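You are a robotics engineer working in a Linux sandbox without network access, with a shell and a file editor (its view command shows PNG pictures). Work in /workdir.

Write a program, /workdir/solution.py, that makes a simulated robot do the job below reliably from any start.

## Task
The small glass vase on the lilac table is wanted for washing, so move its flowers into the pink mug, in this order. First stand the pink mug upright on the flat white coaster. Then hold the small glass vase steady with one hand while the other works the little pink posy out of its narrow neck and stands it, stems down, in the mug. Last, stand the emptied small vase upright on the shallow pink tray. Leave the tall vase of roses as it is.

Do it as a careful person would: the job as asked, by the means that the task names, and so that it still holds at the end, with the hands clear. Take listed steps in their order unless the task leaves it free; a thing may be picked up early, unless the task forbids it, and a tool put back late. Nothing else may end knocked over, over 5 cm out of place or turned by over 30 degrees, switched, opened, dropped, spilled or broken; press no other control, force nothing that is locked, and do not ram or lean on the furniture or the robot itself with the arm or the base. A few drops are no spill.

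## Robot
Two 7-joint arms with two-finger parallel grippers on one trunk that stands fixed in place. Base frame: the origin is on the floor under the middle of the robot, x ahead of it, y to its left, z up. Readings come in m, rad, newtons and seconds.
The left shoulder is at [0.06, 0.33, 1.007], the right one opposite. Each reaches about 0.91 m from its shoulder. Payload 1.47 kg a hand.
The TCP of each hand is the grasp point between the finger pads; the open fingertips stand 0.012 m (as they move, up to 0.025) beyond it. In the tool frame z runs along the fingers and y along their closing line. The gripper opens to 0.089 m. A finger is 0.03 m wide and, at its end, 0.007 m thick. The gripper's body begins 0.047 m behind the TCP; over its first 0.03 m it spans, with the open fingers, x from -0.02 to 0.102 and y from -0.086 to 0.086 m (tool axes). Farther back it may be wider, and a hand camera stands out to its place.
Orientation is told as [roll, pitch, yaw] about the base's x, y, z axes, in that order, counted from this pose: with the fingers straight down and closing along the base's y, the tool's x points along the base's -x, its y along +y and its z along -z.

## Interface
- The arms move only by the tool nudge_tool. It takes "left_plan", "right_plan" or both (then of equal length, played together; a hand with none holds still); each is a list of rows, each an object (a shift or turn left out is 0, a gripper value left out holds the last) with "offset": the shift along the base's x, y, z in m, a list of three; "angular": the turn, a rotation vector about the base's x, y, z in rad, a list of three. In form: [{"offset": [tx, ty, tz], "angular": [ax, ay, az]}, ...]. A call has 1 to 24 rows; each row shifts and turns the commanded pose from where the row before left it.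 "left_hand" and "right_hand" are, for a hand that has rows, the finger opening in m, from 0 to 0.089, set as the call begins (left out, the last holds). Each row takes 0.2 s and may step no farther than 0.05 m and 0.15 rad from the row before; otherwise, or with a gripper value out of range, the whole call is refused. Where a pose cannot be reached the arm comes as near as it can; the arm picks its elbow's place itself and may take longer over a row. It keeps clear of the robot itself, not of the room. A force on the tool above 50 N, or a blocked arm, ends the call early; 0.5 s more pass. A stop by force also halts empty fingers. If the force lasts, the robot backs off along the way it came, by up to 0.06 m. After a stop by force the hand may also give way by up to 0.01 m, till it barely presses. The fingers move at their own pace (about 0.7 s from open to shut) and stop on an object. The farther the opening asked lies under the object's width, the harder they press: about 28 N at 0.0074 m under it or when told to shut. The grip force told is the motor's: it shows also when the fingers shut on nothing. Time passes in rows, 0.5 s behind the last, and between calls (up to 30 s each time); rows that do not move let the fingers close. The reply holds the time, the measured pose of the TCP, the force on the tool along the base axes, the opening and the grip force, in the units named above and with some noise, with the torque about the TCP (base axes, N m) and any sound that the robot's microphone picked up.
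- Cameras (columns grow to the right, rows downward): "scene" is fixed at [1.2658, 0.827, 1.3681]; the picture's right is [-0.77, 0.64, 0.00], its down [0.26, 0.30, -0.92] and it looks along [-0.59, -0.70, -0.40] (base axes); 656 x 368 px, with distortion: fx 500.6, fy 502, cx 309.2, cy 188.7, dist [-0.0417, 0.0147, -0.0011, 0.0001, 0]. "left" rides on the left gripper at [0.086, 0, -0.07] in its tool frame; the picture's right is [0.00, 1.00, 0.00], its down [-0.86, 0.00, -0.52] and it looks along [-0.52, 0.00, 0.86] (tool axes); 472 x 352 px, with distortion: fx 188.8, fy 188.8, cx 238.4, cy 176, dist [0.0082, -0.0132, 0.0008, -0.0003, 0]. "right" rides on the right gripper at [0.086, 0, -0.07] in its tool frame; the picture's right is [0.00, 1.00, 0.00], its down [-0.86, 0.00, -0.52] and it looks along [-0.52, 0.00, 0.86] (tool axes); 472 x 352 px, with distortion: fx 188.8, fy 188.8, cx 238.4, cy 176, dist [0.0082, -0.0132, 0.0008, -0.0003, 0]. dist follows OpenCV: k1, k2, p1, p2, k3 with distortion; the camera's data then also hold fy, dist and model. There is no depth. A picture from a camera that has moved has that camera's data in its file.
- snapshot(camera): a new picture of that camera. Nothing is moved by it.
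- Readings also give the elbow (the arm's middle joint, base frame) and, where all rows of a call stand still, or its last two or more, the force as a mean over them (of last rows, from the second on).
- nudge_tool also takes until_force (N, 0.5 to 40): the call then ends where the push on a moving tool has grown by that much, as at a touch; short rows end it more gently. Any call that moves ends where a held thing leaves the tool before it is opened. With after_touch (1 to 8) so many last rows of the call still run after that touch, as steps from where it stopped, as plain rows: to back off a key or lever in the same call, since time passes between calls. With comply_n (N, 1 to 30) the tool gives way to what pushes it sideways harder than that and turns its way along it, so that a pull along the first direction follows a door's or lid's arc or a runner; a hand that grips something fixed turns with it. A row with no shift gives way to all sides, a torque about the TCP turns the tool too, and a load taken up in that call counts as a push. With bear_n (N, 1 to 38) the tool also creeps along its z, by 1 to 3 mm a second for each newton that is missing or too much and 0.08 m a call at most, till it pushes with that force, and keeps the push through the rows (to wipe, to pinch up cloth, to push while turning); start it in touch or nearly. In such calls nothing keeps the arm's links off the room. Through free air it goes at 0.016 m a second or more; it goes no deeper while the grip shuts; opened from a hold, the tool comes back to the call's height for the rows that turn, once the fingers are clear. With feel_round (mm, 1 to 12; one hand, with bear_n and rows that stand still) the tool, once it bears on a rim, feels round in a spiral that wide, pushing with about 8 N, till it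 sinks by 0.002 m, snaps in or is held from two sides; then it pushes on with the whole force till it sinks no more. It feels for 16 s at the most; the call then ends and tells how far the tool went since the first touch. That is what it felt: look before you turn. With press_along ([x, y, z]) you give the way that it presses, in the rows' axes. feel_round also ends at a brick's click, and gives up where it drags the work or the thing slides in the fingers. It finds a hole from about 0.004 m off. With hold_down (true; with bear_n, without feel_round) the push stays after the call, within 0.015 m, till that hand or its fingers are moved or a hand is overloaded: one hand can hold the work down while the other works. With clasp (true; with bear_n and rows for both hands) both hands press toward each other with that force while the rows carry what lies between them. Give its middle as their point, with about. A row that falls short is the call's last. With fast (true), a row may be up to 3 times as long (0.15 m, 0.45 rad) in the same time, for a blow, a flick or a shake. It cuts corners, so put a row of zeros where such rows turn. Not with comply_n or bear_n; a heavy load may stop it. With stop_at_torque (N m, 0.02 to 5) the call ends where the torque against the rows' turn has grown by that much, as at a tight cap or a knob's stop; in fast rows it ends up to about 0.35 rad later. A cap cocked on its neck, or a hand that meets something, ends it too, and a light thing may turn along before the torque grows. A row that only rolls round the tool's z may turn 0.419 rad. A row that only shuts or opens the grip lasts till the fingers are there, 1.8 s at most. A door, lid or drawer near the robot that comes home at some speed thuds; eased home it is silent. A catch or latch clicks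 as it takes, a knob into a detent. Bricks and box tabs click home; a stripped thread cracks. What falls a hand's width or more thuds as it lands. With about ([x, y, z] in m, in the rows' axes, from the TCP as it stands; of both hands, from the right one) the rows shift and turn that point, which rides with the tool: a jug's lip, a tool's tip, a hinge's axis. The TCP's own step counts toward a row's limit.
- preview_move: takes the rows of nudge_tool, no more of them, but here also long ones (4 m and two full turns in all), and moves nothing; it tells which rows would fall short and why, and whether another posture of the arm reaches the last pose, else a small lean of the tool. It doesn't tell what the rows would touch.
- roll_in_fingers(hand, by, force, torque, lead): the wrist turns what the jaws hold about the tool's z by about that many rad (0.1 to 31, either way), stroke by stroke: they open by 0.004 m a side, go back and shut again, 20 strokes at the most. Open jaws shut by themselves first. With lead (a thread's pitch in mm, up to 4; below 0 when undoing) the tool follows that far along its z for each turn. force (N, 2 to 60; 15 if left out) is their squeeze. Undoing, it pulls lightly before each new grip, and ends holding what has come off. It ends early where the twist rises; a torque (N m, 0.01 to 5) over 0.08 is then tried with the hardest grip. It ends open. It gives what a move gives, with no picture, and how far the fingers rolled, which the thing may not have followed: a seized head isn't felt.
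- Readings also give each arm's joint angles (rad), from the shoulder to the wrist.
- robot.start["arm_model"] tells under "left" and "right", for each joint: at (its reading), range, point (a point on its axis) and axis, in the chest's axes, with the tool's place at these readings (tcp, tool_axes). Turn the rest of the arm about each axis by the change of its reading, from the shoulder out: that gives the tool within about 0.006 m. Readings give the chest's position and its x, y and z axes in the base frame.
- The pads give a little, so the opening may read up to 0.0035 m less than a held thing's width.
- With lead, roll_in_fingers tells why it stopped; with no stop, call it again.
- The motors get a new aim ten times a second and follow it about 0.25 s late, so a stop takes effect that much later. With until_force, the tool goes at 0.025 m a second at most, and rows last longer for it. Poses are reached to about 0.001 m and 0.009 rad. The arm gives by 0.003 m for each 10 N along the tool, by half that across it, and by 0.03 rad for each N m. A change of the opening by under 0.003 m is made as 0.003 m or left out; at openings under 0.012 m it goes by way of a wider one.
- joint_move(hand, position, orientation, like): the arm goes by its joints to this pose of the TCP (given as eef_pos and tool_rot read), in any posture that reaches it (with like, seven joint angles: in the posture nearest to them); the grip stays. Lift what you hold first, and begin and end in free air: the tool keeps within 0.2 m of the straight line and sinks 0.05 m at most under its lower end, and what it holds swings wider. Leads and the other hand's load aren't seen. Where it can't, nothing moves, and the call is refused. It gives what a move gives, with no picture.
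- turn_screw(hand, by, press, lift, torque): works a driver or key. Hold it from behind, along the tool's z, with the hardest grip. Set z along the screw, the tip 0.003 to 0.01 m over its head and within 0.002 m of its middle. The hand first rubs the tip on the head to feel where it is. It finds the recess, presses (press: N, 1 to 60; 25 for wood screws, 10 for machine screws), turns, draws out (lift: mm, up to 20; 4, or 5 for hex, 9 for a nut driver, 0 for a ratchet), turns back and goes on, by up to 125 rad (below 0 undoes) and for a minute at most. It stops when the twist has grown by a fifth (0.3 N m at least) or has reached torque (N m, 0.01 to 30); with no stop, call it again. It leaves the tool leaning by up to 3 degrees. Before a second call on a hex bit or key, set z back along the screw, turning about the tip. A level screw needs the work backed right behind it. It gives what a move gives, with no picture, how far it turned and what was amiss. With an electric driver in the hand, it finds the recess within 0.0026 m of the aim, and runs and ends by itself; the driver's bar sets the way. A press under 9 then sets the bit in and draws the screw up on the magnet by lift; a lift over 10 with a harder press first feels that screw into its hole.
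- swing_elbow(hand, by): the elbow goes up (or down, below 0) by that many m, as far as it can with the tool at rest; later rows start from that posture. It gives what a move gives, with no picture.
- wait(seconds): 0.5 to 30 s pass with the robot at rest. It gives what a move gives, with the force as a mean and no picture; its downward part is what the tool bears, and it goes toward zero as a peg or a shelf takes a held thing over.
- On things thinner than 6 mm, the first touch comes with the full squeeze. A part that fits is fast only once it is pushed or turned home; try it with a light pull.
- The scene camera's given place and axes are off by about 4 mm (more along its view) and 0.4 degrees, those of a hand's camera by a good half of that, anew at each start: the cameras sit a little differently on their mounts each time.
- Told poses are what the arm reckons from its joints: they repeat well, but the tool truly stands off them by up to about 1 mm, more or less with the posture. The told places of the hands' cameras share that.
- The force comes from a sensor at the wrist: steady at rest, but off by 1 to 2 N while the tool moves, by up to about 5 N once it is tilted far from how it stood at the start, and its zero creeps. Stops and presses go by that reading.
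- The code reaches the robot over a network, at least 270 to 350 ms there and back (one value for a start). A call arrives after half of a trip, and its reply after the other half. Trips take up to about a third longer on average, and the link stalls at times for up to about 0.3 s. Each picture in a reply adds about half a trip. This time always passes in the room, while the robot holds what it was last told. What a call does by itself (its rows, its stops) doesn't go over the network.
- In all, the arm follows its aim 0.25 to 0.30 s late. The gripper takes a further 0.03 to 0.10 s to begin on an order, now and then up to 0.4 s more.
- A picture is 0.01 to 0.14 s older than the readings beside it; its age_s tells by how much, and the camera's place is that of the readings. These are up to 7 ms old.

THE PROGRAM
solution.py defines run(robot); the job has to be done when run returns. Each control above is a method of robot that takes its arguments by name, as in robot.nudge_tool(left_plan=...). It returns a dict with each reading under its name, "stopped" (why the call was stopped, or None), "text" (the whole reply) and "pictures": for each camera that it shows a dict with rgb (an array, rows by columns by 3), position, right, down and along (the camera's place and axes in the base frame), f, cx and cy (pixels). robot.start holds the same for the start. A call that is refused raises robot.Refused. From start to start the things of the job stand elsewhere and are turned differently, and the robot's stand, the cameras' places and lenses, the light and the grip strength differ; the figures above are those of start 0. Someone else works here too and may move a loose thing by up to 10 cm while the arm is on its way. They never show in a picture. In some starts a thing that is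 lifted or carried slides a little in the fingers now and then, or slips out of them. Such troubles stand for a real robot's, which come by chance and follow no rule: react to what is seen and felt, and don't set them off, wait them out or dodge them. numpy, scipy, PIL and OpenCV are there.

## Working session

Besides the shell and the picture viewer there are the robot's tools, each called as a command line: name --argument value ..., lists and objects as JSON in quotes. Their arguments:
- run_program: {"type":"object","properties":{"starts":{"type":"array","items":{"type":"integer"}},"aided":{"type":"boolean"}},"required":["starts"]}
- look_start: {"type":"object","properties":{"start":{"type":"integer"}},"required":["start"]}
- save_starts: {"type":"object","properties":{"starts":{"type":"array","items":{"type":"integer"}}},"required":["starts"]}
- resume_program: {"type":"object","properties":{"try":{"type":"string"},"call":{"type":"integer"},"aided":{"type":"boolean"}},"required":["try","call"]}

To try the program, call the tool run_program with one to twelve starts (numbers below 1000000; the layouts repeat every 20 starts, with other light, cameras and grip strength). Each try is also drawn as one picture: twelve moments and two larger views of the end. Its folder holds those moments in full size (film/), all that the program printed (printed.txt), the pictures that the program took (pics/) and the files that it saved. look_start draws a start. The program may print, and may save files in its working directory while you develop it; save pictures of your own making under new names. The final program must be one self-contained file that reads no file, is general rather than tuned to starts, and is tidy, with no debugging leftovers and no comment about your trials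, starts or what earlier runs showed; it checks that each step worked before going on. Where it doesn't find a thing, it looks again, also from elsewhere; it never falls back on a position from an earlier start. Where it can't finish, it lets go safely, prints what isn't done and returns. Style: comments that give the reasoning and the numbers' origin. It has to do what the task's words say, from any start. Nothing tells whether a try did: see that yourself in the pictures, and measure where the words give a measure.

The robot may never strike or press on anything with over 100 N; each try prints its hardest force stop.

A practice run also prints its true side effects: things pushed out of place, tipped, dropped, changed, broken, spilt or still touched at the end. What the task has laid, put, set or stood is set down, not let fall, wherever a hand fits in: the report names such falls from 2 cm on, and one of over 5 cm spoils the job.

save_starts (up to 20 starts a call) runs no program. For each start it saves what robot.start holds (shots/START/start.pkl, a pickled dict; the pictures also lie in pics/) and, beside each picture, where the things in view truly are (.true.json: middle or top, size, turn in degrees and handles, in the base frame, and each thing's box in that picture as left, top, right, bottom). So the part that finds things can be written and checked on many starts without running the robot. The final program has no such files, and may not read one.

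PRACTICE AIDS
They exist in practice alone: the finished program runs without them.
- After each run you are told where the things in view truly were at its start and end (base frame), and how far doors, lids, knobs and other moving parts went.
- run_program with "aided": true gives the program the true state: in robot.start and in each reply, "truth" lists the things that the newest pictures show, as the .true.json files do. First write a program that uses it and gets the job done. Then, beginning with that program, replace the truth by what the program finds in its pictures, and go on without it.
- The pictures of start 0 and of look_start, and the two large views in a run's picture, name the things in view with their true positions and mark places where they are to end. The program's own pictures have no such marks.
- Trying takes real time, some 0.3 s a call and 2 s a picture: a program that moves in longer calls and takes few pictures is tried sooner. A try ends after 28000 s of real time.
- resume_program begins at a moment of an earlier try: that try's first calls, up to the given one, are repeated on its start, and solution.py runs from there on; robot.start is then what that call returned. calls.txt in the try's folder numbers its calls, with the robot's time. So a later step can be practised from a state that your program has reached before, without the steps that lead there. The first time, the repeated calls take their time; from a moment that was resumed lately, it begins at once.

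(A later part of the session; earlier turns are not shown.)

View /workdir/runs/052_start210/film.png

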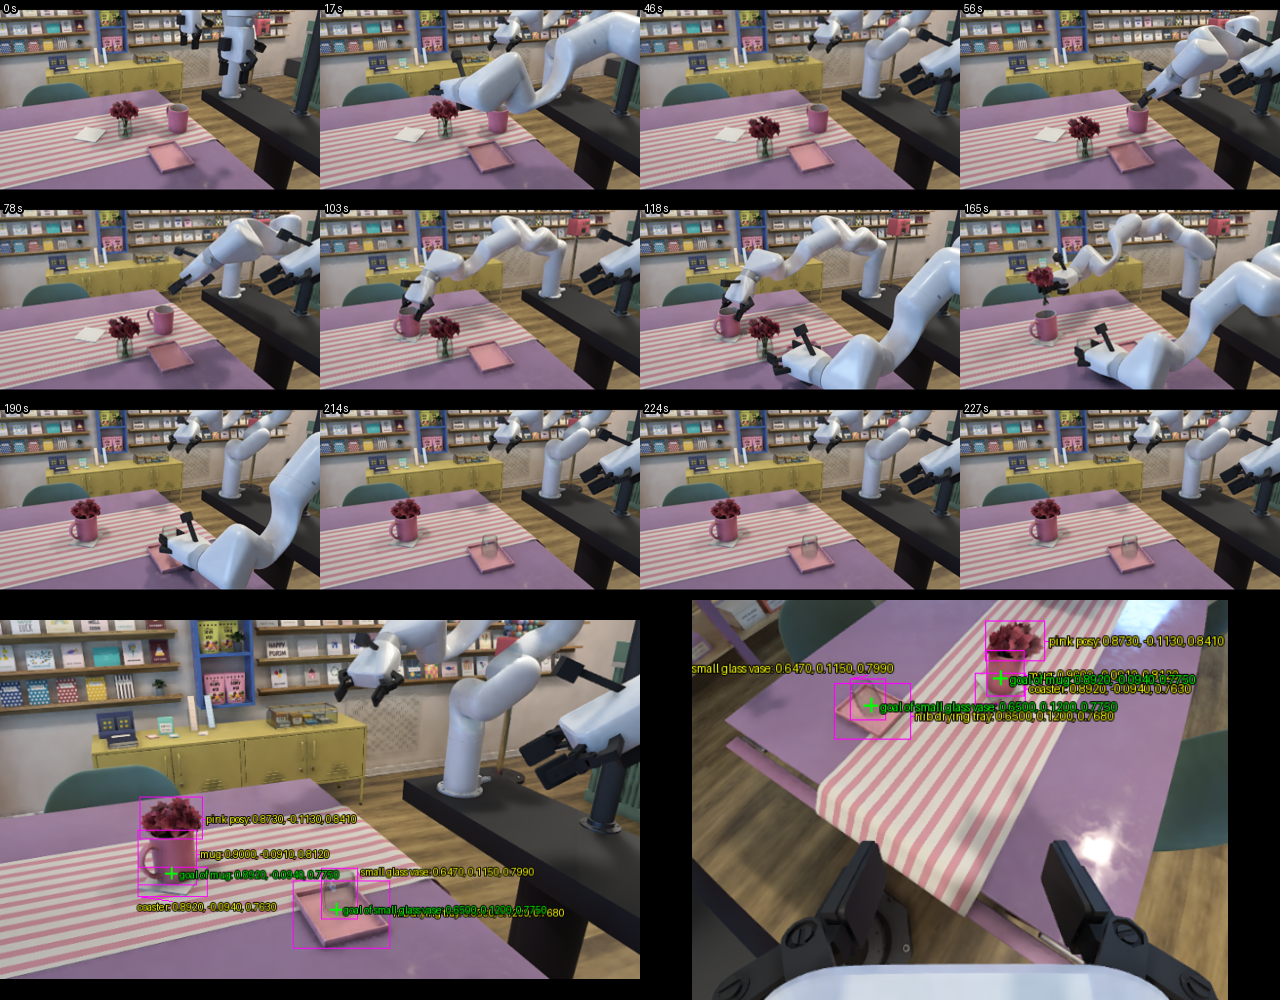

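```bash
cd /workdir/dev; export OMP_NUM_THREADS=1; ls ../runs/052_start210/pics | grep png | tr '\n' ' '; cat ../runs/052_start210/pics/$(ls ../runs/052_start210/pics | grep json | tail -1) | head -c 700; echo; awk '{print $1,$2,$4}' ../runs/052_start210/calls.txt | sed -n 68,110p | tr '\n' ';'
```

```text
000_left.png 000_right.png 000_scene.png 004_scene.png 005_left.png 006_right.png 011_scene.png 012_left.png 013_right.png 016_scene.png 017_left.png 018_right.png 023_scene.png 024_left.png 025_right.png 032_scene.png 033_left.png 034_right.png 038_scene.png 039_left.png 040_right.png 042_scene.png 043_left.png 044_right.png 053_scene.png 054_left.png 055_right.png 059_scene.png 060_left.png 061_right.png 063_scene.png 064_left.png 065_right.png 072_scene.png 073_left.png 074_right.png 080_scene.png 081_left.png 082_right.png 087_scene.png 088_left.png 089_right.png 091_scene.png 092_left.png 093_right.png 106_scene.png 107_left.png 108_right.png 113_right.png 117_scene.png 118_left.png 119_right.png 120_right.png 128_scene.png 129_left.png 130_right.png 133_scene.png 134_left.png 135_right.png 141_scene.png 142_left.png 143_right.png 146_scene.png 147_left.png 148_right.png 150_scene.png 151_left.png 152_right.png 153_scene.png 154_left.png 155_right.png 156_scene.png 157_left.png 158_right.png 159_scene.png 160_left.png 161_right.png 162_scene.png 163_left.png 164_right.png 165_scene.png 166_left.png 167_right.png 168_scene.png 169_left.png 170_right.png 171_scene.png 172_left.png 173_right.png {"position": [0.4245, -0.2739, 1.1518], "right": [0.5296, -0.8482, 0.0026], "down": [-0.7801, -0.4883, -0.3911], "along": [0.333, 0.2051, -0.9203], "f": 188.8, "cx": 238.4, "cy": 176.0, "fy": 188.8, "dist": [0.0082, -0.0132, 0.0008, -0.0003, 0], "model": "radial", "age_s": 0.053}
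68 107.8 snapshot;69 108.3 snapshot;70 109.2 preview_move;71 109.6 preview_move;72 113.1 nudge_tool;73 113.5 snapshot;74 114.1 snapshot;75 114.7 snapshot;76 118.0 nudge_tool;77 118.3 snapshot;78 118.8 snapshot;79 119.4 snapshot;80 123.8 nudge_tool;81 126.1 nudge_tool;82 128.0 nudge_tool;83 129.5 nudge_tool;84 132.3 nudge_tool;85 135.7 nudge_tool;86 140.3 joint_move;87 144.2 nudge_tool;88 146.9 nudge_tool;89 147.2 snapshot;90 147.8 snapshot;91 148.4 snapshot;92 152.2 nudge_tool;93 155.0 nudge_tool;94 157.4 nudge_tool;95 157.8 snapshot;96 161.8 nudge_tool;97 165.2 nudge_tool;98 165.5 snapshot;99 166.1 snapshot;100 166.7 snapshot;101 167.7 snapshot;102 171.0 nudge_tool;103 172.8 nudge_tool;104 174.4 nudge_tool;105 176.8 nudge_tool;106 179.9 nudge_tool;107 183.6 nudge_tool;108 184.0 snapshot;109 184.5 snapshot;110 185.0 snapshot;
```

```bash
cd /workdir; ls; cmp solution.py dev/final_048.py && echo same; wc -l solution.py; python -m py_compile solution.py && echo compiles; grep -n -i -E "open\(|truth|pickle|imwrite|np\.save|start [0-9]|trial" solution.py | head -20; ls runs | tail -15
```

```text
dev
pics
runs
shots
solution.py
start0
summ.py
same
1459 solution.py
compiles
048_start208
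048_start209
049_start201
050_start201
051_start201
052_start210
052_start211
052_start212
052_start213
052_start214
052_start215
052_start216
052_start217
052_start218
052_start219
```

```bash
cd /workdir; cat dev/src/f_job.py
```

```text
# ---------------------------------------------------------------------------------------------
# The job
# ---------------------------------------------------------------------------------------------

MOVED = 0.02         # a thing that is found this far from where it was needs a new plan
SQUEEZE = 0.008      # the fingers are asked this far under a thing's width: the full grip
MUG_BALANCE = 0.011  # the mug is set this far off the coaster's middle, to make up for its handle
POSY_SPRING = 0.012  # the fan of stems slides this far off the fingers' ends as they open
POSY_DRAG = 0.003    # a flower head rides along on the right finger as that opens, so aim this far left
AT_TIPS = 0.01       # stems that are held by the very ends of the fingers lie this much farther ahead
STRAYED = 0.03       # how far the coaster may creep: the 5 cm allowed, less the cameras' error
ATTEMPTS = 12        # the longest job has five moves; the rest are for mishaps
WORDS = {"heads": "the posy", "mug": "the pink mug", "vase": "the small vase", "tray": "the tray",
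         "coaster": "the coaster"}


def on_coaster(things):
    return things["coaster"] + [0, 0, COASTER_HEIGHT, 0]


def on_tray(things):
    return things["tray"] + [0, 0, TRAY_FLOOR, 0]


def toward_handle(place, turn, distance):
    return place + [distance * np.cos(turn), distance * np.sin(turn), 0, 0]


def mug_is_placed(things):
    """The mug belongs between the coaster's middle and its mark beside that.  Within 15 mm of there,
    it stands squarely on the coaster."""
    mug = things["mug"]
    return bool(apart(toward_handle(mug, mug[3], MUG_BALANCE * 0.7), things["coaster"]) < 0.015)


def vase_is_placed(things):
    """The tray's floor leaves the vase 2 cm of play across."""
    return bool(apart(things["vase"], things["tray"]) < 0.02)


class Job:
    def __init__(self, robot):
        self.arms = Arms(robot)
        self.eyes = Eyes(self.arms)
        self.things = {}
        self.unseen = set()
        self.at_grip = {}      # side: the name of the grip that it has run up to and not yet left
        self.held = {}         # side: the name of the grip that it has shut
        self.turn = {}         # side: the turn of what it holds, from its own yaw
        self.way_back = {}     # side: the poses that lead back to where it took that
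        self.stacked = False   # whether the mug stands on the coaster
        self.seat = None       # where it first stood on it
        self.made_room = False
        self.looked_at = 0.0

    # ----- Keeping track of the things -----

    def follow_hands(self):
        """What a hand holds moves with it, and so does what stands in or under that."""
        things = self.things
        for side, name in self.held.items():
            pose = self.arms.pose(side)
            if name == "stems":
                things["heads"] = shifted(pose, ahead=STEMS_AHEAD, up=HEADS_ABOVE_FOOT - GRIP[name][0])[:4]
                continue
            thing, place = THING[name], carried(name, pose, self.turn[side])
            riders = ["heads"] * (posy_holder(things) == thing) + ["coaster"] * (thing == "mug" and self.stacked)
            for rider in riders:
                things[rider] = things[rider] + (place - things[thing]) * [1, 1, 0, 0]
            things[thing] = place

    def look(self):
        self.follow_hands()
        in_hand = {"heads" if name == "stems" else THING[name] for name in self.held.values()}
        found = self.eyes.look(self.things, in_hand, self.stacked)
        self.unseen, self.looked_at = set(NAMES) - set(found), self.arms.readings["clock"]
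        self.things = {**self.things, **found}
        return self.things

    def survey(self):
        """Look from home.  What does not show is sought all over the table from other places."""
        for side in (side for side in HOME if side not in self.held):
            self.arms.go_home(side)
        self.look()
        if self.unseen:
            self.withdraw()
            for lookout in (*LOOKOUTS, HOME):
                for side in HOME:
                    self.arms.fly(side, lookout[side])
                self.things = {name: place for name, place in self.things.items() if name not in self.unseen}
                self.look()
                if not self.unseen:
                    break
            self.withdraw()
        if not self.unseen:
            self.note_seat()

    def note_seat(self):
        self.stacked = mug_is_placed(self.things)
        if self.stacked and self.seat is None:
            self.seat = self.things["mug"]

    def open_steps(self):
        """What is left to do, in words, and the methods that may come next."""
        if self.unseen:
            return [f"no camera shows {WORDS[name]}" for name in sorted(self.unseen)], []
        things, holder = self.things, posy_holder(self.things)
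        steps = [(self.stacked, "the pink mug is not on the coaster", self.move_mug),
                 (holder == "mug", "the posy is not in the mug", holder and self.move_posy),
                 (vase_is_placed(things), "the small vase is not on the tray", self.move_vase)]
        undone = [complaint for done, complaint, _ in steps if not done]
        remedies = [remedy for done, _, remedy in steps if not done and remedy][:1]
        if self.stacked and apart(things["mug"], self.seat) > STRAYED:
            undone.append("the coaster has crept from its place")
            remedies.append(self.slide_coaster_back)
        return undone, remedies

    # ----- What one hand does with one thing -----

    def other_balls(self, side):
        if self.held.get(OTHER[side]) == "mug":
            return steadying_balls(self.arms.pose("right"))
        return self.arms.balls(OTHER[side])

    def find_way(self, name, moves, goal, sides=("right", "left"), things=None):
        """The first of these hands that is free and has a way from the grip of that name to goal, as
        planned by moves and confirmed by the robot's own preview, and that way; or None."""
        for side in (side for side in sides if side not in self.held):
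            for way in moves(side, things or self.things, goal, self.other_balls(side)):
                if self.arms.can_follow(side, whole_route(name, way)):
                    return side, way
        return None

    def approach(self, side, name, grip, opening):
        """Come down behind the grip.  From above, and again at the start of the run-up, the hand
        looks whether all is still as planned, and corrects its aim."""
        thing = THING[name]
        for high in (True, False):
            before, was = run_up(name, grip)[0], self.things[thing]
            if high:
                self.arms.fly(side, aloft(before), opening)
                if grip[4] < deg(20) and self.arms.wrist_hangs(side):
                    raise Trouble(f"the {side} wrist would touch the table")
                if name == "stems":      # the other hand has the vase, so one look will do
                    continue
            else:
                self.arms.move(side, [before], STEADY, opening)
            now = self.look()[thing]
            if thing in self.unseen or apart(now, was) > MOVED or abs(wrap(now[3] - was[3])) > deg(25):
                raise Trouble(f"the {thing} is not as it was")
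            grip = np.array([*grip_pose(name, now, grip[3], grip[4])[:2], *grip[2:]])
            if room_at(side, name, grip, opening, surroundings(self.things, thing)) < TIGHT / 3:
                raise Trouble(f"something is in the {side} hand's way")
        self.at_grip[side] = name
        return grip

    def take(self, side, name, grip):
        grip = self.approach(side, name, grip, OPEN)
        if name == "vase":
            self.arms.move(side, [*run_up(name, grip), grip], CAREFUL)
        else:
            self.arms.move(side, run_up(name, grip), CAREFUL)
            self.arms.straddle(side, grip)
        if abs(self.arms.fingers(side, WIDTH[name] - SQUEEZE) - WIDTH[name]) > 0.005:
            raise Trouble(f"the {side} hand did not get hold of the {THING[name]}")
        self.held[side], self.way_back[side] = name, []
        self.turn[side] = self.things[THING[name]][3] - grip[3]
        return self.arms.pose(side)

    def carry(self, side, waypoints, step):
        """Move with a load.  The robot stops where that gives in the fingers.  If they have gone on to
        the opening that was asked of them it has slipped out; else it has only settled."""
        name = self.held[side]
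        for _ in range(3):
            way = [self.arms.pose(side), *waypoints]
            stopped = self.arms.send(side, subdivided(way, step))
            self.follow_hands()
            leg = np.argmin(np.linalg.norm(between(way, 10) - self.arms.pose(side), axis=1)) // 10
            self.way_back[side][:0], waypoints = way[leg::-1], waypoints[leg:]
            if self.arms.opening(side) < (0.004 if name == "stems" else WIDTH[name] - SQUEEZE + 0.002):
                del self.held[side]
                if name != "stems" and posy_holder(self.things) != THING[name]:
                    del self.at_grip[side]     # no flowers hang over the fingers: straight up is safest
                raise Trouble(f"the {name} slipped from the {side} hand")
            if "left the tool" not in str(stopped):
                break
        self.arms.check_arrival(side, waypoints[-1], stopped)

    def set_down(self, side, release):
        """Lower the load by touch, since it may have slid in the fingers."""
        if apart(self.arms.pose(side), release) > 0.002:
            self.carry(side, [shifted(release, up=self.arms.pose(side)[2] - release[2])], CAREFUL)
        self.arms.lower_until_touch(side, shifted(release, up=-0.004))
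        self.follow_hands()

    def let_go(self, side):
        """Open the hand and back it off the way it came."""
        self.follow_hands()
        if self.arms.opening(side) < OPEN - 0.003:
            self.arms.fingers(side, OPEN)
        self.held.pop(side, None)
        if side in self.at_grip:
            name, pose = self.at_grip.pop(side), self.arms.pose(side)
            # If its load has slid, the hand is high already; any higher, it would catch the flowers.
            slid = max(0, pose[2] - TABLE - GRIP[name][0] - 0.005) * (name != "stems")
            way = run_up(name, shifted(pose, up=-slid))[::-1]
            self.arms.move(side, [shifted(point, up=max(0, pose[2] - point[2])) for point in way], CAREFUL)

    def leave(self, side):
        self.let_go(side)
        self.arms.go_home(side)

    def deliver(self, side, moves, goal_of, way):
        """Carry what the hand holds to its goal.  Over the goal it looks once more."""
        name = self.held[side]
        goal = goal_of(self.things)
        for _ in range(4):
            self.carry(side, way[1:-1], STEADY if name == "mug" else GENTLE)
            goal, planned = goal_of(self.look()), goal
            if apart(goal, planned) < MOVED:
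                if goal_of is on_coaster:      # the mug rocks least with its weight over the coaster's middle
                    goal = toward_handle(goal, self.things["mug"][3], -MUG_BALANCE)
                self.set_down(side, grip_pose(name, goal, way[-1][3], way[-1][4]))
                if goal_of is on_coaster:
                    self.note_seat()
                    if (side, name) == ("right", "mug"):
                        return self.steady_mug()
                return self.leave(side)
            way = next(moves(side, self.things, goal, self.other_balls(side), self.arms.pose(side)), None)
            if way is None:
                break
        raise Trouble(f"there is no way to the {THING[name]}'s place")

    def steady_mug(self):
        """A free mug may rock on the light coaster, so that the two creep over the cloth until the posy
        is in.  To keep that time short, the hand stays until the other one has the vase.  It lets go
        and grips anew, so that the coaster bears all the weight and the mug won't drop by a hair later."""
        for opening in (OPEN, WIDTH["mug"] - SQUEEZE):
            self.arms.fingers("right", opening)
        self.way_back["right"] = []

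    def transfer(self, name, moves, goal_of, side, way):
        grip = self.take(side, name, way[0])
        self.stacked &= THING[name] != "mug"
        self.deliver(side, moves, goal_of, [grip, shifted(grip, up=way[1][2] - grip[2]), *way[2:]])

    def bring(self, name, moves, goal_of, sides):
        found = self.find_way(name, moves, goal_of(self.things), sides)
        if not found:
            raise Trouble(f"no hand can bring the {THING[name]} to its place")
        self.transfer(name, moves, goal_of, *found)

    def withdraw(self):
        """Put back what the hands hold, and bring them home, whatever else fails on the way."""
        for side in ("right", "left"):
            with suppress(Trouble):
                if side in self.held and self.way_back[side]:
                    *way, grip = self.way_back[side]
                    if way:
                        self.arms.move(side, way, GENTLE)
                    self.set_down(side, grip)
            with suppress(Trouble):
                self.leave(side)

    # ----- The steps -----

    def put_vase_aside(self, spots):
        """Tells whether a hand could take it to one of these spots."""
        for spot in spots:
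            found = self.find_way("vase", vase_moves, spot, ("left", "right"))
            if found:
                self.transfer("vase", vase_moves, lambda things: spot, *found)
                return True
        return False

    def move_mug(self):
        """The right hand brings the mug, after a turn on the spot if it cannot get behind the handle; the
        left is the last resort.  The vase is put aside first if it is in the way, or if the hands
        would have no room at it afterwards."""
        things, mug = self.things, self.things["mug"]
        if posy_holder(things) == "mug":
            return self.bring("wall", wall_moves, on_coaster, ("right", "left"))
        bare = {name: place for name, place in things.items() if name not in ("vase", "heads")}
        turn_first = [(lambda things: mug, ("right", "left"))] * int(handle_off_line(mug, mug[3]) > HANDLE_ASIDE)
        for (goal_of, sides), obstacles in product([(on_coaster, ["right"]), *turn_first, (on_coaster, ["left"])],
                                                   (things, bare)):
            found = self.find_way("mug", mug_moves, goal_of(things), sides, obstacles)
            if not found:
                continue
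            side, way = found
            turn = mug[3] - way[0][3]
            swept = swept_by(side, way, turn)
            # The mug is reckoned to end off its mark by as much as it may, toward the vase.
            release = way[-1] + [*1.5 * MUG_BALANCE * unit((things["vase"] - way[-1][:4])[:2]), 0, 0, 0]
            later = goal_of is on_coaster and {**things, "mug": carried("mug", release, turn)}
            at_mug = steadying_balls(release) if side == "right" else None
            if obstacles is bare:
                if self.put_vase_aside(chain(free_spots(things, swept, later, at_mug), free_spots(things, swept))):
                    return
                continue
            if later and not self.made_room and not any(two_hand_plans(later, things["vase"], at_mug)):
                self.made_room = True
                if self.put_vase_aside(free_spots(things, swept, later, at_mug, within=0.15)):
                    return
            return self.transfer("mug", mug_moves, goal_of, side, way)
        raise Trouble("no hand can bring the mug to the coaster")

    def move_posy(self):
        """The left hand keeps its hold on the vase, and takes it on to the tray if it can."""
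        things, mug = self.things, self.things["mug"]
        right_balls = self.other_balls("left")
        leaving = [*backing_off(self.arms.pose("right"))[1:], HOME["right"]] if "right" in self.held else []
        for hold, pinch, way in two_hand_plans(things, things["vase"], right_balls):
            if (self.arms.can_follow("left", whole_route("vase", [hold]))
                    and self.arms.can_follow("right", leaving + whole_route("stems", [pinch, *way]))):
                break
        else:
            if not leaving and handle_off_line(mug, mug[3]) > 1.3 * HANDLE_ASIDE:
                return self.move_mug()
            if self.put_vase_aside(free_spots(things, right_balls, things, right_balls)):
                return
            raise Trouble("there is no spot where both hands reach the vase")
        hold = self.take("left", "vase", hold)
        self.arms.lower_until_touch("left", shifted(hold, up=-0.005))
        self.leave("right")      # by way of home, or the wrist may come to the stems upside down
        self.pull_posy_out(pinch)
        self.stand_posy_in_mug()
        things = self.look()
        if "heads" in self.unseen or posy_holder(things) != "mug":
            raise Trouble("the posy did not stay in the mug")
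        if "left" in self.held:
            ways = vase_moves("left", things, on_tray(things), self.other_balls("left"), self.arms.pose("left"))
            way = next((way for way in ways if self.arms.can_follow("left", whole_route("vase", way)[3:])), None)
            if way:
                return self.deliver("left", vase_moves, on_tray, way)
            self.leave("left")

    def pull_posy_out(self, pinch):
        """Stems that are held by the very ends of the fingers could spring out of them.  So they are
        stood up straight in the vase and taken anew, as they are after a miss."""
        pinch = self.approach("right", "stems", pinch, STEMS_OPENING)
        before, near = run_up("stems", pinch)
        way_in = [before, near, pinch]
        for tries_left in (3, 2, 1, 0):
            # The fingers come in a little low, under the heads, and rise over the vase's lip to shut.
            self.arms.move("right", way_in, CAREFUL)
            with suppress(Trouble):
                self.pinch_stems(pinch)
                if not tries_left or self.eyes.petals_over_fingers() > 0.025:
                    break
                self.carry("right", [shifted(pinch, ahead=-0.04)], DELICATE)
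            self.held.pop("right", None)
            self.arms.fingers("right", STEMS_OPENING)
            way_in = [near, pinch]
        else:
            raise Trouble("the right hand gets no hold of the stems")
        out = pulled_out(pinch)
        self.carry("right", [shifted(out, up=-VASE_HEIGHT), out], DELICATE)

    def pinch_stems(self, pinch):
        """The fingers have tipped the posy forward.  Drawn back against the vase's wall, by the width of
        half the vase, it comes upright again."""
        if self.arms.fingers("right", 0.0) < 0.008:      # half the width of the bunch at its tie
            raise Trouble("the right hand missed the stems")
        self.held["right"], self.way_back["right"] = "stems", []
        self.carry("right", [shifted(pinch, ahead=-VASE_RADIUS, up=0.003)], DELICATE)

    def stand_posy_in_mug(self):
        """The flowers blind the right hand's camera, so the other two find the mug under them."""
        for _ in range(5):
            planned, then = self.things["mug"], self.looked_at
            way = next(posy_moves(self.things, self.arms.pose("right"), self.arms.balls("left")), None)
            if way:
                self.carry("right", way[1:-1], STEADY)
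                shift = self.look()["mug"] - planned
            # The vase is empty by now.  If the left arm is in the way, or hides all but a third of the
            # mug's outline, it goes home and looks on from there.
            if "left" in self.held and (not way or self.eyes.in_sight["mug"] < 0.3):
                self.leave("left")
                self.look()
            elif not way:
                break
            elif "mug" not in self.unseen and np.hypot(*shift[:2]) < MOVED:
                # A creeping mug goes on for the 5 s or so until the posy is in.
                shift *= 1 + 5 / (self.looked_at - then)
                return self.release_posy(way[-1] + [*shift[:2], 0, 0, 0])
        raise Trouble("there is no way to the mug")

    def release_posy(self, over_rim):
        """The stems go straight down into the mug's middle.  Only then does the hand draw back."""
        at_tips = self.eyes.petals_over_fingers() < 0.01
        release = shifted(over_rim, ahead=-POSY_SPRING - AT_TIPS * at_tips, right=-POSY_DRAG)
        above = shifted(over_rim, up=self.arms.pose("right")[2] - over_rim[2])
        self.carry("right", [above, shifted(over_rim, up=0.025), release], CAREFUL)
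        for opening in (0.055, OPEN):      # in two stages, so that the stems are not flicked
            self.arms.fingers("right", opening)
        del self.held["right"]
        with suppress(Trouble):
            self.arms.straddle("right", shifted(release, up=-DUCK))
        self.leave("right")

    def move_vase(self):
        self.bring("vase", vase_moves, on_tray, ("left", "right"))

    def slide_coaster_back(self):
        """On the cloth, mug and coaster can rock and creep away together.  Pressed down by a
        millimetre and slid slowly, the mug takes the coaster along.  It goes a centimetre
        beyond its seat, since the coaster lags a little."""
        goal = self.seat + 0.01 * unit((self.seat - self.things["mug"]) * [1, 1, 0, 0])
        found = self.find_way("wall", wall_moves, goal)
        if not found:
            raise Trouble("no hand can slide the mug back")
        side, way = found
        pressed = shifted(self.take(side, "wall", way[0]), up=-0.001)
        self.carry(side, [pressed, shifted(way[-1], up=pressed[2] - way[-1][2])], CREEP)
        self.leave(side)


def run(robot):
    """Look, do the first step that is still open, and look again, until none is."""
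    job = Job(robot)
    undone, remedy, failed = ["the arms could not get to where they look from"], None, None
    for attempts_left in range(ATTEMPTS, -1, -1):
        try:
            job.survey()
            undone, remedies = job.open_steps()
            if not remedies or not attempts_left:
                break
            remedy = remedies[-1] if remedies[0] == failed else remedies[0]    # the other may clear the way
            remedy()
            failed = None
        except Trouble as trouble:
            print(f"Starting over: {trouble}.")
            failed = remedy
            job.withdraw()
    job.withdraw()
    print(f"Not done: {'; '.join(undone)}." if undone
          else "Done: the posy stands in the mug on the coaster, and the vase on the tray.")
```

```bash
cd /workdir; cat dev/src/e_eyes.py
```

```text
# ---------------------------------------------------------------------------------------------
# Seeing: each thing's outline is fitted to the pictures of all three cameras at once
# ---------------------------------------------------------------------------------------------

# What the arms can reach of the table, as its middle and its half sizes.
WORK_AREA, WORK_REACH = np.array([0.71, 0.02, TABLE, 0]), (0.29, 0.46)
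NAMES = ("heads", "mug", "vase", "tray", "coaster")      # the taller ones first, since they hide the others
SUPPORT = {"mug": ("coaster", COASTER_HEIGHT), "vase": ("tray", TRAY_FLOOR)}    # what may be under a thing
SYMMETRY = {"coaster": deg(90), "tray": deg(180)}        # the turn after which a thing looks the same
HEADS_FALLEN = 0.04      # the height of the flower heads' middle if the posy lay on the table

# A thing is first sought within the cameras' error of where it is expected, then as far off as
# somebody may have moved it.  A mug on the coaster may have crept some way in between.
NEAR, CREPT, FAR = 0.016, 0.05, 0.13
# Evidence counts 1 for a whole, clear outline in one picture; the patterned cloth gives up to this.
CLEAR = 0.3
# The evidence that a centimetre's shift has to gain.  The flat things need more, since the stripes
# mimic their edges.
STAY = {"heads": 0.06, "mug": 0.06, "vase": 0.06, "tray": 0.2, "coaster": 0.2}
TYPICAL_RANGE = 0.4      # of a hand's camera at home; a view from nearer by counts for more
SPHERE = unit(np.array([corner for corner in product((-1, 0, 1), repeat=3) if any(corner)]))


def ramp(value, zero_at, one_at):
    return np.clip((value - zero_at) / (one_at - zero_at), 0, 1)


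class View:
    """A picture as maps of colour, with its camera and with what stands in that camera's way."""

    def __init__(self, picture, arms, shift):
        self.picture, self.position = picture, np.array(picture["position"])
        self.axes = np.array([picture["right"], picture["down"], picture["along"]])
        self.centre = np.array([picture["cx"], picture["cy"]]) + shift
        self.maps = self.colour_maps(picture["rgb"])
        self.arms_depth = self.depth_image(arms[:, None, :3] + (arms[:, None, 3:] + 0.005) * SPHERE)
        if np.linalg.norm(arms[:, :3] - self.position, axis=1).min() < 0.1:
            self.arms_depth[-40:] = 0        # a hand's camera has the palm in its lowest rows
        self.depth = self.arms_depth

    def colour_maps(self, rgb):
        """Colours are logarithms, relative to the runner's white stripes.  As (magenta, warmth, light):
        pink stripes and tray (0.18, 0.2, -0.2), lilac table (0.2, -0.1, -0.3), mug (0.35, 0.3, -0.6),
        its lining (0, 0.15, -0.6), flower heads (0.45, 0.6, -1.2), coaster (0, -0.07, 0.1)."""
        colour = np.log(cv2.GaussianBlur(rgb.astype(np.float32), (0, 0), 0.6) + 4)
        u, v, depth = self.project(grid(WORK_AREA, (0.3, 0.3), 0.005)[:, :3])
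        table = sample(colour, u, v)[(depth > 0) & (sample(np.ones_like(colour[..., 0]), u, v) == 1)]
        plain = table[np.abs(table @ [0.5, -1, 0.5]) < 0.06]
        if len(plain) > 50:
            colour -= np.median(plain[plain[:, 1] >= np.median(plain[:, 1])], axis=0)
        red, green, blue = cv2.split(colour)
        magenta, warmth, light = (red + blue) / 2 - green, red - blue, (red + green + blue) / 3
        petals = ramp(red - green - 0.4 * light, 0.85, 1.05) * ramp(magenta, 0.15, 0.25)
        glaze = ramp(red - green + magenta, 0.46, 0.6) * (1 - petals)
        table = ramp(light, -1.3, -1.0) * ramp(warmth, 0.45, 0.33) * ramp(red - green + magenta, 0.62, 0.5)
        return {"table": table, "glaze": glaze, "petals": petals,
                "plain": table * ramp(magenta, 0.13, 0.06),
                "pink": ramp(magenta, 0.05, 0.11) * ramp(warmth, -0.02, 0.1) * (1 - petals),
                "handle": ramp(red - green, 0.15, 0.4) * (1 - petals),
                # These count by their difference across an edge; a difference of 1 is a clear one.
                "magenta": magenta / 0.12, "green": -magenta / 0.12, "blue": blue / 0.15,
                "dim": (0.25 * green - 1.25 * red) / 0.15}     # blind to the runner's stripes

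    def project(self, points):
        p = self.picture
        x, y, depth = np.moveaxis(((points - self.position) @ self.axes.T).astype(np.float32), -1, 0)
        x, y = (np.clip(c / np.maximum(depth, 0.001), -2, 2) for c in (x, y))
        k1, k2, p1, p2, k3 = map(float, p["dist"])
        r2 = np.minimum(x * x + y * y, 2.6)      # the lens model holds no farther than the corners
        k = 1 + r2 * (k1 + r2 * (k2 + r2 * k3))
        return (p["f"] * (x * k + 2 * p1 * x * y + p2 * (r2 + 2 * x * x)) + self.centre[0],
                p["fy"] * (y * k + p1 * (r2 + 2 * y * y) + 2 * p2 * x * y) + self.centre[1], depth)

    def depth_image(self, bodies):
        """How far away the nearest of these convex bodies is in each pixel; each is given by points."""
        image = np.full(self.picture["rgb"].shape[:2], np.inf, np.float32)
        u, v, depth = self.project(bodies)
        corners = np.stack([u, v], -1).round().astype(np.int32)
        for i in np.argsort(-depth.mean(-1)):
            if depth[i].min() > 0:
                cv2.fillConvexPoly(image, cv2.convexHull(corners[i]), float(depth[i].min()))
        return image

    def hide(self, things, sought):
        """Let the arms and all things but the sought one block the view."""
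        self.depth = np.minimum(self.arms_depth, self.depth_image(bodies_of(things, sought)))

    def pixels(self, points):
        """Where the points fall, and whether they are in sight."""
        u, v, depth = self.project(points)
        return u, v, (depth > 0.02) & (depth < sample(self.depth, u, v, cv2.INTER_NEAREST))


def sample(image, u, v, how=cv2.INTER_LINEAR):
    rows = (-1, u.shape[-1])
    values = cv2.remap(image, u.astype(np.float32).reshape(rows), v.astype(np.float32).reshape(rows), how)
    return values.reshape(u.shape + image.shape[2:])


def grid(middle, reach, step, turns=(0.0,)):
    """Places around a middle."""
    x, y = (step * np.arange(-round(r / step), round(r / step) + 1) for r in np.broadcast_to(reach, 2))
    x, y, turn = np.meshgrid(x, y, turns)
    return (middle + stack(x, y, 0, turn)).reshape(-1, 4)


def arc(radius, height, first, last, count, rise=0.0):
    """Points of an outline, each followed by its outward direction; x points at the camera."""
    turns = deg(np.linspace(first, last, count))
    c, s = np.cos(turns), np.sin(turns)
    return np.concatenate([stack(radius * c, radius * s, height), unit(stack(c, s, rise))], -1)


def flanks(radius, heights):
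    return np.concatenate([arc(radius, height, -90, 90, 2) for height in heights])


def rectangle(half_x, half_y, height):
    along, sign = np.meshgrid(np.linspace(-0.8, 0.8, 6), (-1, 1))
    return np.concatenate([stack(sign * half_x, along * half_y, height, sign, 0, 0),
                           stack(along * half_x, sign * half_y, height, 0, sign, 0)]).reshape(-1, 6)


def filling(half_x, half_y, height):
    """Points within a rectangle, in a spiral that no stripes can line up with."""
    n = np.arange(40)
    x, y = np.cos(2.4 * n), np.sin(2.4 * n)
    scale = np.sqrt((n + 0.5) / len(n)) / np.maximum(np.abs(x), np.abs(y))
    return stack(x * scale * (half_x - 0.006), y * scale * (half_y - 0.006), height, 0, 0, 0)


# Each part of an outline: its points, the colour just inside, the map that falls across it, and the
# sines of the camera's elevation at which it is useless and at which it is good.
FROM_ABOVE, FROM_ASIDE, ALWAYS = (0.15, 0.4), (0.93, 0.85), (-2, -1)
GLASS = [(np.concatenate([flanks(VASE_RADIUS, (0.012, 0.02, 0.028, 0.036, 0.044, 0.052)),
                          arc(0.024, 0.002, -60, 60, 5, -1)]), None, "dim", ALWAYS)]
OUTLINES = {
    "heads": [(arc(0.046, 0, 0, 337.5, 16), "petals", "petals", ALWAYS)],
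    "mug": [(arc(0.0372, MUG_HEIGHT, 0, 340, 18), "plain", "green", FROM_ABOVE),
            (np.concatenate([flanks(MUG_RADIUS, (0.012, 0.026, 0.04, 0.054, 0.068)),
                             arc(0.037, 0.003, -60, 60, 6, -1)]), "glaze", "magenta", FROM_ASIDE)],
    "tray": [(rectangle(*TRAY_HALF, TRAY_HEIGHT / 2), "pink", "pink", ALWAYS),
             (filling(*TRAY_HALF, TRAY_HEIGHT / 2), "pink", None, ALWAYS)],
    "coaster": [(rectangle(COASTER_HALF, COASTER_HALF, COASTER_HEIGHT), "plain", "blue", FROM_ABOVE),
                (filling(COASTER_HALF, COASTER_HALF, COASTER_HEIGHT), "plain", None, FROM_ABOVE)],
    "vase": GLASS + [(arc(0.024, VASE_HEIGHT, 120, 240, 5, 1), None, "dim", ALWAYS)],
    "vase with stems": GLASS + [(flanks(0.005, (0.02, 0.028, 0.047, 0.055)), None, "dim", ALWAYS)],
}


def rate(model, views, places, margin, nearness=0):
    """The evidence for a thing at each place, and how many views' worth of its outline is in sight.

    Colours are read at the margin's distance inside and outside of the outline.  A point scores
    1 for a clear edge, -0.5 for a wrong colour, and 0 if it is hidden."""
    evidence, in_sight = np.zeros((2, len(places)))
    total = sum(len(points) for points, _, contrast, _ in OUTLINES[model] if contrast)
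    for view in views:
        ray = view.position - places[:, :3] - [0, 0, OUTLINES[model][0][0][0, 2]]
        distance = np.linalg.norm(ray, axis=1)
        facing = places if model in SYMMETRY else stack(*places[:, :3].T, np.arctan2(ray[:, 1], ray[:, 0]))
        width = max(margin, 1.3 * np.median(distance) / view.picture["f"])      # at least a pixel
        for points, colour, contrast, elevations in OUTLINES[model]:
            inside, outside = (placed(with_radius(points[:, :3] + side * width * points[:, 3:], 0), facing)[..., :3]
                               for side in (-1, 1))
            if model == "tray":      # its outline is the foot of the near walls and the top of the far ones
                rise = np.sign(dot(outside - inside, inside - view.position)) * [0, 0, TRAY_HEIGHT * 0.45]
                inside, outside = inside + rise, outside + rise
            u, v, seen = view.pixels(inside)
            edge = 0
            if contrast:
                u_out, v_out, seen_out = view.pixels(outside)
                edge = np.clip(sample(view.maps[contrast], u, v) - sample(view.maps[contrast], u_out, v_out), -1, 1)
                seen &= seen_out
            score = edge - 0.25
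            if colour:
                right = sample(view.maps[colour], u, v)
                wrong = np.maximum(sample(view.maps["table"], u, v) - right, 0)
                score = right * edge - (0.5 if contrast else 1.2) * wrong
            share = ramp(ray[:, 2] / distance, *elevations) / total
            evidence += share * (seen * score).sum(1) * (TYPICAL_RANGE / distance.mean()) ** nearness
            in_sight += share * seen.sum(1) * bool(contrast)
    return evidence, in_sight


def search(model, views, middle, reach, stay=0.0):
    """The best place within reach of a middle, and its evidence.  The best spots of a coarse grid are
    followed down to a millimetre, where near cameras count most.  Each centimetre away from the
    middle costs the evidence given as stay."""
    def rated(places, margin, nearness):
        margin = max(margin, 0.014 * (model == "heads"))         # the petals make a ragged outline
        turned = np.abs(places[:, 3] - middle[3]) * COASTER_HALF
        return rate(model, views, places, margin, nearness)[0] - stay * np.hypot(apart(places, middle), turned) / 0.01

    coarse = 0.005 if model.startswith("vase") or stay else 0.01
    turns = np.arange(0, SYMMETRY[model], deg(15)) if model in SYMMETRY and not stay else (0.0,)
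    places = grid(middle, reach, coarse, turns)
    ratings = np.concatenate([rated(part, coarse, 0) for part in np.array_split(places, 1 + len(places) // 2000)])
    results = []
    for _ in range(1 if stay else 3):
        place = places[np.argmax(ratings)]
        ratings[apart(places, place) < 0.03] = -np.inf
        for step in (0.0035, 0.0012):
            turns = np.arange(-2, 3) * step / COASTER_HALF if model in SYMMETRY else (0.0,)
            around = grid(place, 2 * step, step, turns)
            fine = rated(around, 1.3 * step, 1.5)
            place = np.average(around, axis=0, weights=np.exp((fine - fine.max()) / 0.02))
        results.append((place, rated(place[None], 0.005, 0)[0]))
    return max(results, key=lambda result: result[1])


def bodies_of(things, but=None):
    """Points around each of the things that can hide others, with 2 mm to spare."""
    shapes = {"mug": (MUG_RADIUS, 0, MUG_HEIGHT), "vase": (VASE_RADIUS, 0, VASE_HEIGHT),
              "heads": (HEADS_RADIUS - 0.005, -0.02, HEADS_HALF_HEIGHT)}
    return np.reshape([[things[name][:3] + arc(radius + 0.002, height, 0, 330, 12)[:, :3] for height in heights]
                       for name, (radius, *heights) in shapes.items() if name in things and name != but], (-1, 24, 3))


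def handle_turn(views, mug, stay):
    """The turn at which the mug's handle shows best beside its body.  Any other than the given one
    costs up to stay."""
    bow, turns = deg(np.linspace(-60, 60, 7)), deg(np.arange(-180, 180, 4.0))
    handle = stack(MUG_RADIUS + 0.033 * np.cos(bow), 0, 0.052 + 0.033 * np.sin(bow), 0)
    points = placed(handle, mug + stack(0, 0, 0, turns))[..., :3]
    evidence = np.zeros(len(turns))
    for view in views:
        u, v, seen = view.pixels(points)
        body = view.depth_image(bodies_of({"mug": mug}))
        seen &= np.isinf(sample(body, u, v, cv2.INTER_NEAREST))
        ray = view.position - mug[:3] - [0, 0, MUG_HEIGHT]
        # A level view cannot tell a handle that points at it from one that points away.
        weight = ramp(unit(ray)[2], 0.2, 0.6) * TYPICAL_RANGE / np.linalg.norm(ray)
        evidence += weight * (seen * (sample(view.maps["handle"], u, v) - 0.55)).mean(1)    # a pink stripe is 0.5
    evidence = np.convolve(np.pad(evidence, 1, "wrap"), [0.25, 0.5, 0.25], "valid")
    return wrap(mug[3] + turns[np.argmax(evidence - stay * np.minimum(1, np.abs(turns) / deg(45)))])


def model_of(name, things):
    """Flowers that stand at their usual height, and not over the mug, have the vase under them."""
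    if name != "vase" or "heads" not in things or abs(things["heads"][2] - TABLE - HEADS_ABOVE_FOOT) > 0.03:
        return name
    return name if "mug" in things and apart(things["heads"], things["mug"]) < 0.06 else "vase with stems"


def at_height(place, height):
    return np.array([place[0], place[1], TABLE + height, place[3]])


def settled(name, things):
    """A thing's place once it rests on what is under it."""
    place = things[name]
    if name == "heads":      # on the mug's rim they rest a little higher than in the vase
        on_rim = "mug" in things and apart(place, things["mug"]) < HEADS_RADIUS
        return at_height(place, min(place[2] - TABLE, HEADS_ABOVE_FOOT + 0.012 * on_rim))
    support, height = SUPPORT.get(name, (None, 0))
    return at_height(place, height if support in things and apart(place, things[support]) < 0.04 else 0)


class Eyes:
    def __init__(self, arms):
        self.arms = arms
        self.shifts = {}       # camera: the correction of its picture, in pixels
        self.in_sight = {}     # thing: how many views' worth of its outline the last look had

    def view(self, camera):
        picture = self.arms.call("snapshot", camera=camera)["pictures"][camera]
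        return View(picture, np.concatenate([self.arms.balls(side) for side in HOME]), self.shifts.get(camera, 0))

    def look(self, expected, in_hand, stacked):
        """Where the things are.  One that is hidden is taken to be where it is expected; one that
        is in no picture although its place is in plain sight is left out.  stacked tells that the
        mug has been stood on the coaster."""
        views = [self.view(camera) for camera in ("scene", "left", "right")]
        things = {name: place if name in in_hand else settled(name, expected) for name, place in expected.items()}
        for name in (name for name in NAMES if name not in in_hand):
            for view in views:
                view.hide(things, name)
            if name == "coaster" and stacked and {"mug", "coaster"} <= set(expected) & set(things):
                things[name] = self.find_coaster_under_mug(views, expected, things["mug"])
            else:
                things[name] = self.find(name, views, things, creeping=stacked and name == "mug")
            if things[name] is None:
                del things[name]
        if not self.shifts and len(things) == len(NAMES):
            self.shifts["scene"] = self.align(views[0], things)
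        return {name: place if name in in_hand else settled(name, things) for name, place in things.items()}

    def find(self, name, views, things, creeping):
        """Seek the thing where it is expected, and farther around unless it shows well there."""
        model, expected = model_of(name, things), things.get(name)
        middle, reach = (WORK_AREA, WORK_REACH) if expected is None else (expected, FAR)
        if model == "vase with stems":       # the glass is faint, but it can only be under its flowers
            middle, reach = things["heads"], 0.04
        place, evidence, in_sight, stay = None, 0, 0, 0
        if expected is not None:
            near = (CREPT, STAY[name] * NEAR / CREPT) if creeping else (NEAR, STAY[name])
            place, evidence = search(model, views, expected, *near)
            stay = 0.25      # a mug that has kept its place has most likely kept its turn, too
            in_sight = rate(model, views, place[None], 0.005)[1][0]
            self.note[name] = [evidence, in_sight]
        # In its true place, a thing mostly scores over half of what is in sight of it.
        if place is None or evidence < 0.35 * in_sight or apart(place, expected) > NEAR:
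            heights = (HEADS_ABOVE_FOOT, HEADS_FALLEN) if name == "heads" else (0,)
            elsewhere, other = max((search(model, views, at_height(middle, height), reach) for height in heights),
                                   key=lambda result: result[1])
            self.note[name] = self.note.get(name, []) + ['G', other]
            if other > max(evidence, 0) + CLEAR:
                place, evidence, stay = elsewhere, other, 0
        self.in_sight[name] = in_sight
        if place is None or evidence < -CLEAR:
            return None
        if name == "mug":
            place[3] = handle_turn(views, place, stay)
        return place

    def find_coaster_under_mug(self, views, expected, mug):
        """Only its corners show, and the white stripes mimic those.  So it goes where the mug creeps,
        unless the mug has jumped and the whole coaster is plain to see where it was."""
        self.note["coaster"] = [1]
        if apart(mug, expected["mug"]) > NEAR:
            place, evidence = search("coaster", views, expected["coaster"], NEAR, STAY["coaster"])
            self.note["coaster"] = [evidence, 'J']
            if evidence > 2 * CLEAR:
                return place
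        return expected["coaster"] + [*(mug - expected["mug"])[:2], 0, 0]

    def petals_over_fingers(self):
        """The share of petals in the lower part of the right hand's picture, where its fingers are.  It is
        3 % or more with the stems well between the pads, and next to nothing with them at the very ends."""
        petals = self.view("right").maps["petals"]
        return petals[round(0.57 * len(petals)):].mean()

    def align(self, scene, things):
        """The far-off scene camera errs by up to 2 cm on the table.  This is the shift of its picture
        that makes it agree with the hands' cameras."""
        shifts, centre, evidence = grid(np.zeros(4), 8, 1)[:, :2], scene.centre, 0
        for name in ("mug", "vase", "coaster"):
            scene.hide(things, name)
            scene.centre = (centre + shifts).T[:, :, None]
            evidence += rate(model_of(name, things), [scene], np.tile(things[name], (len(shifts), 1)), 0.004)[0]
            scene.centre = centre
        return np.average(shifts, axis=0, weights=np.exp((evidence - evidence.max()) / 0.05))
```

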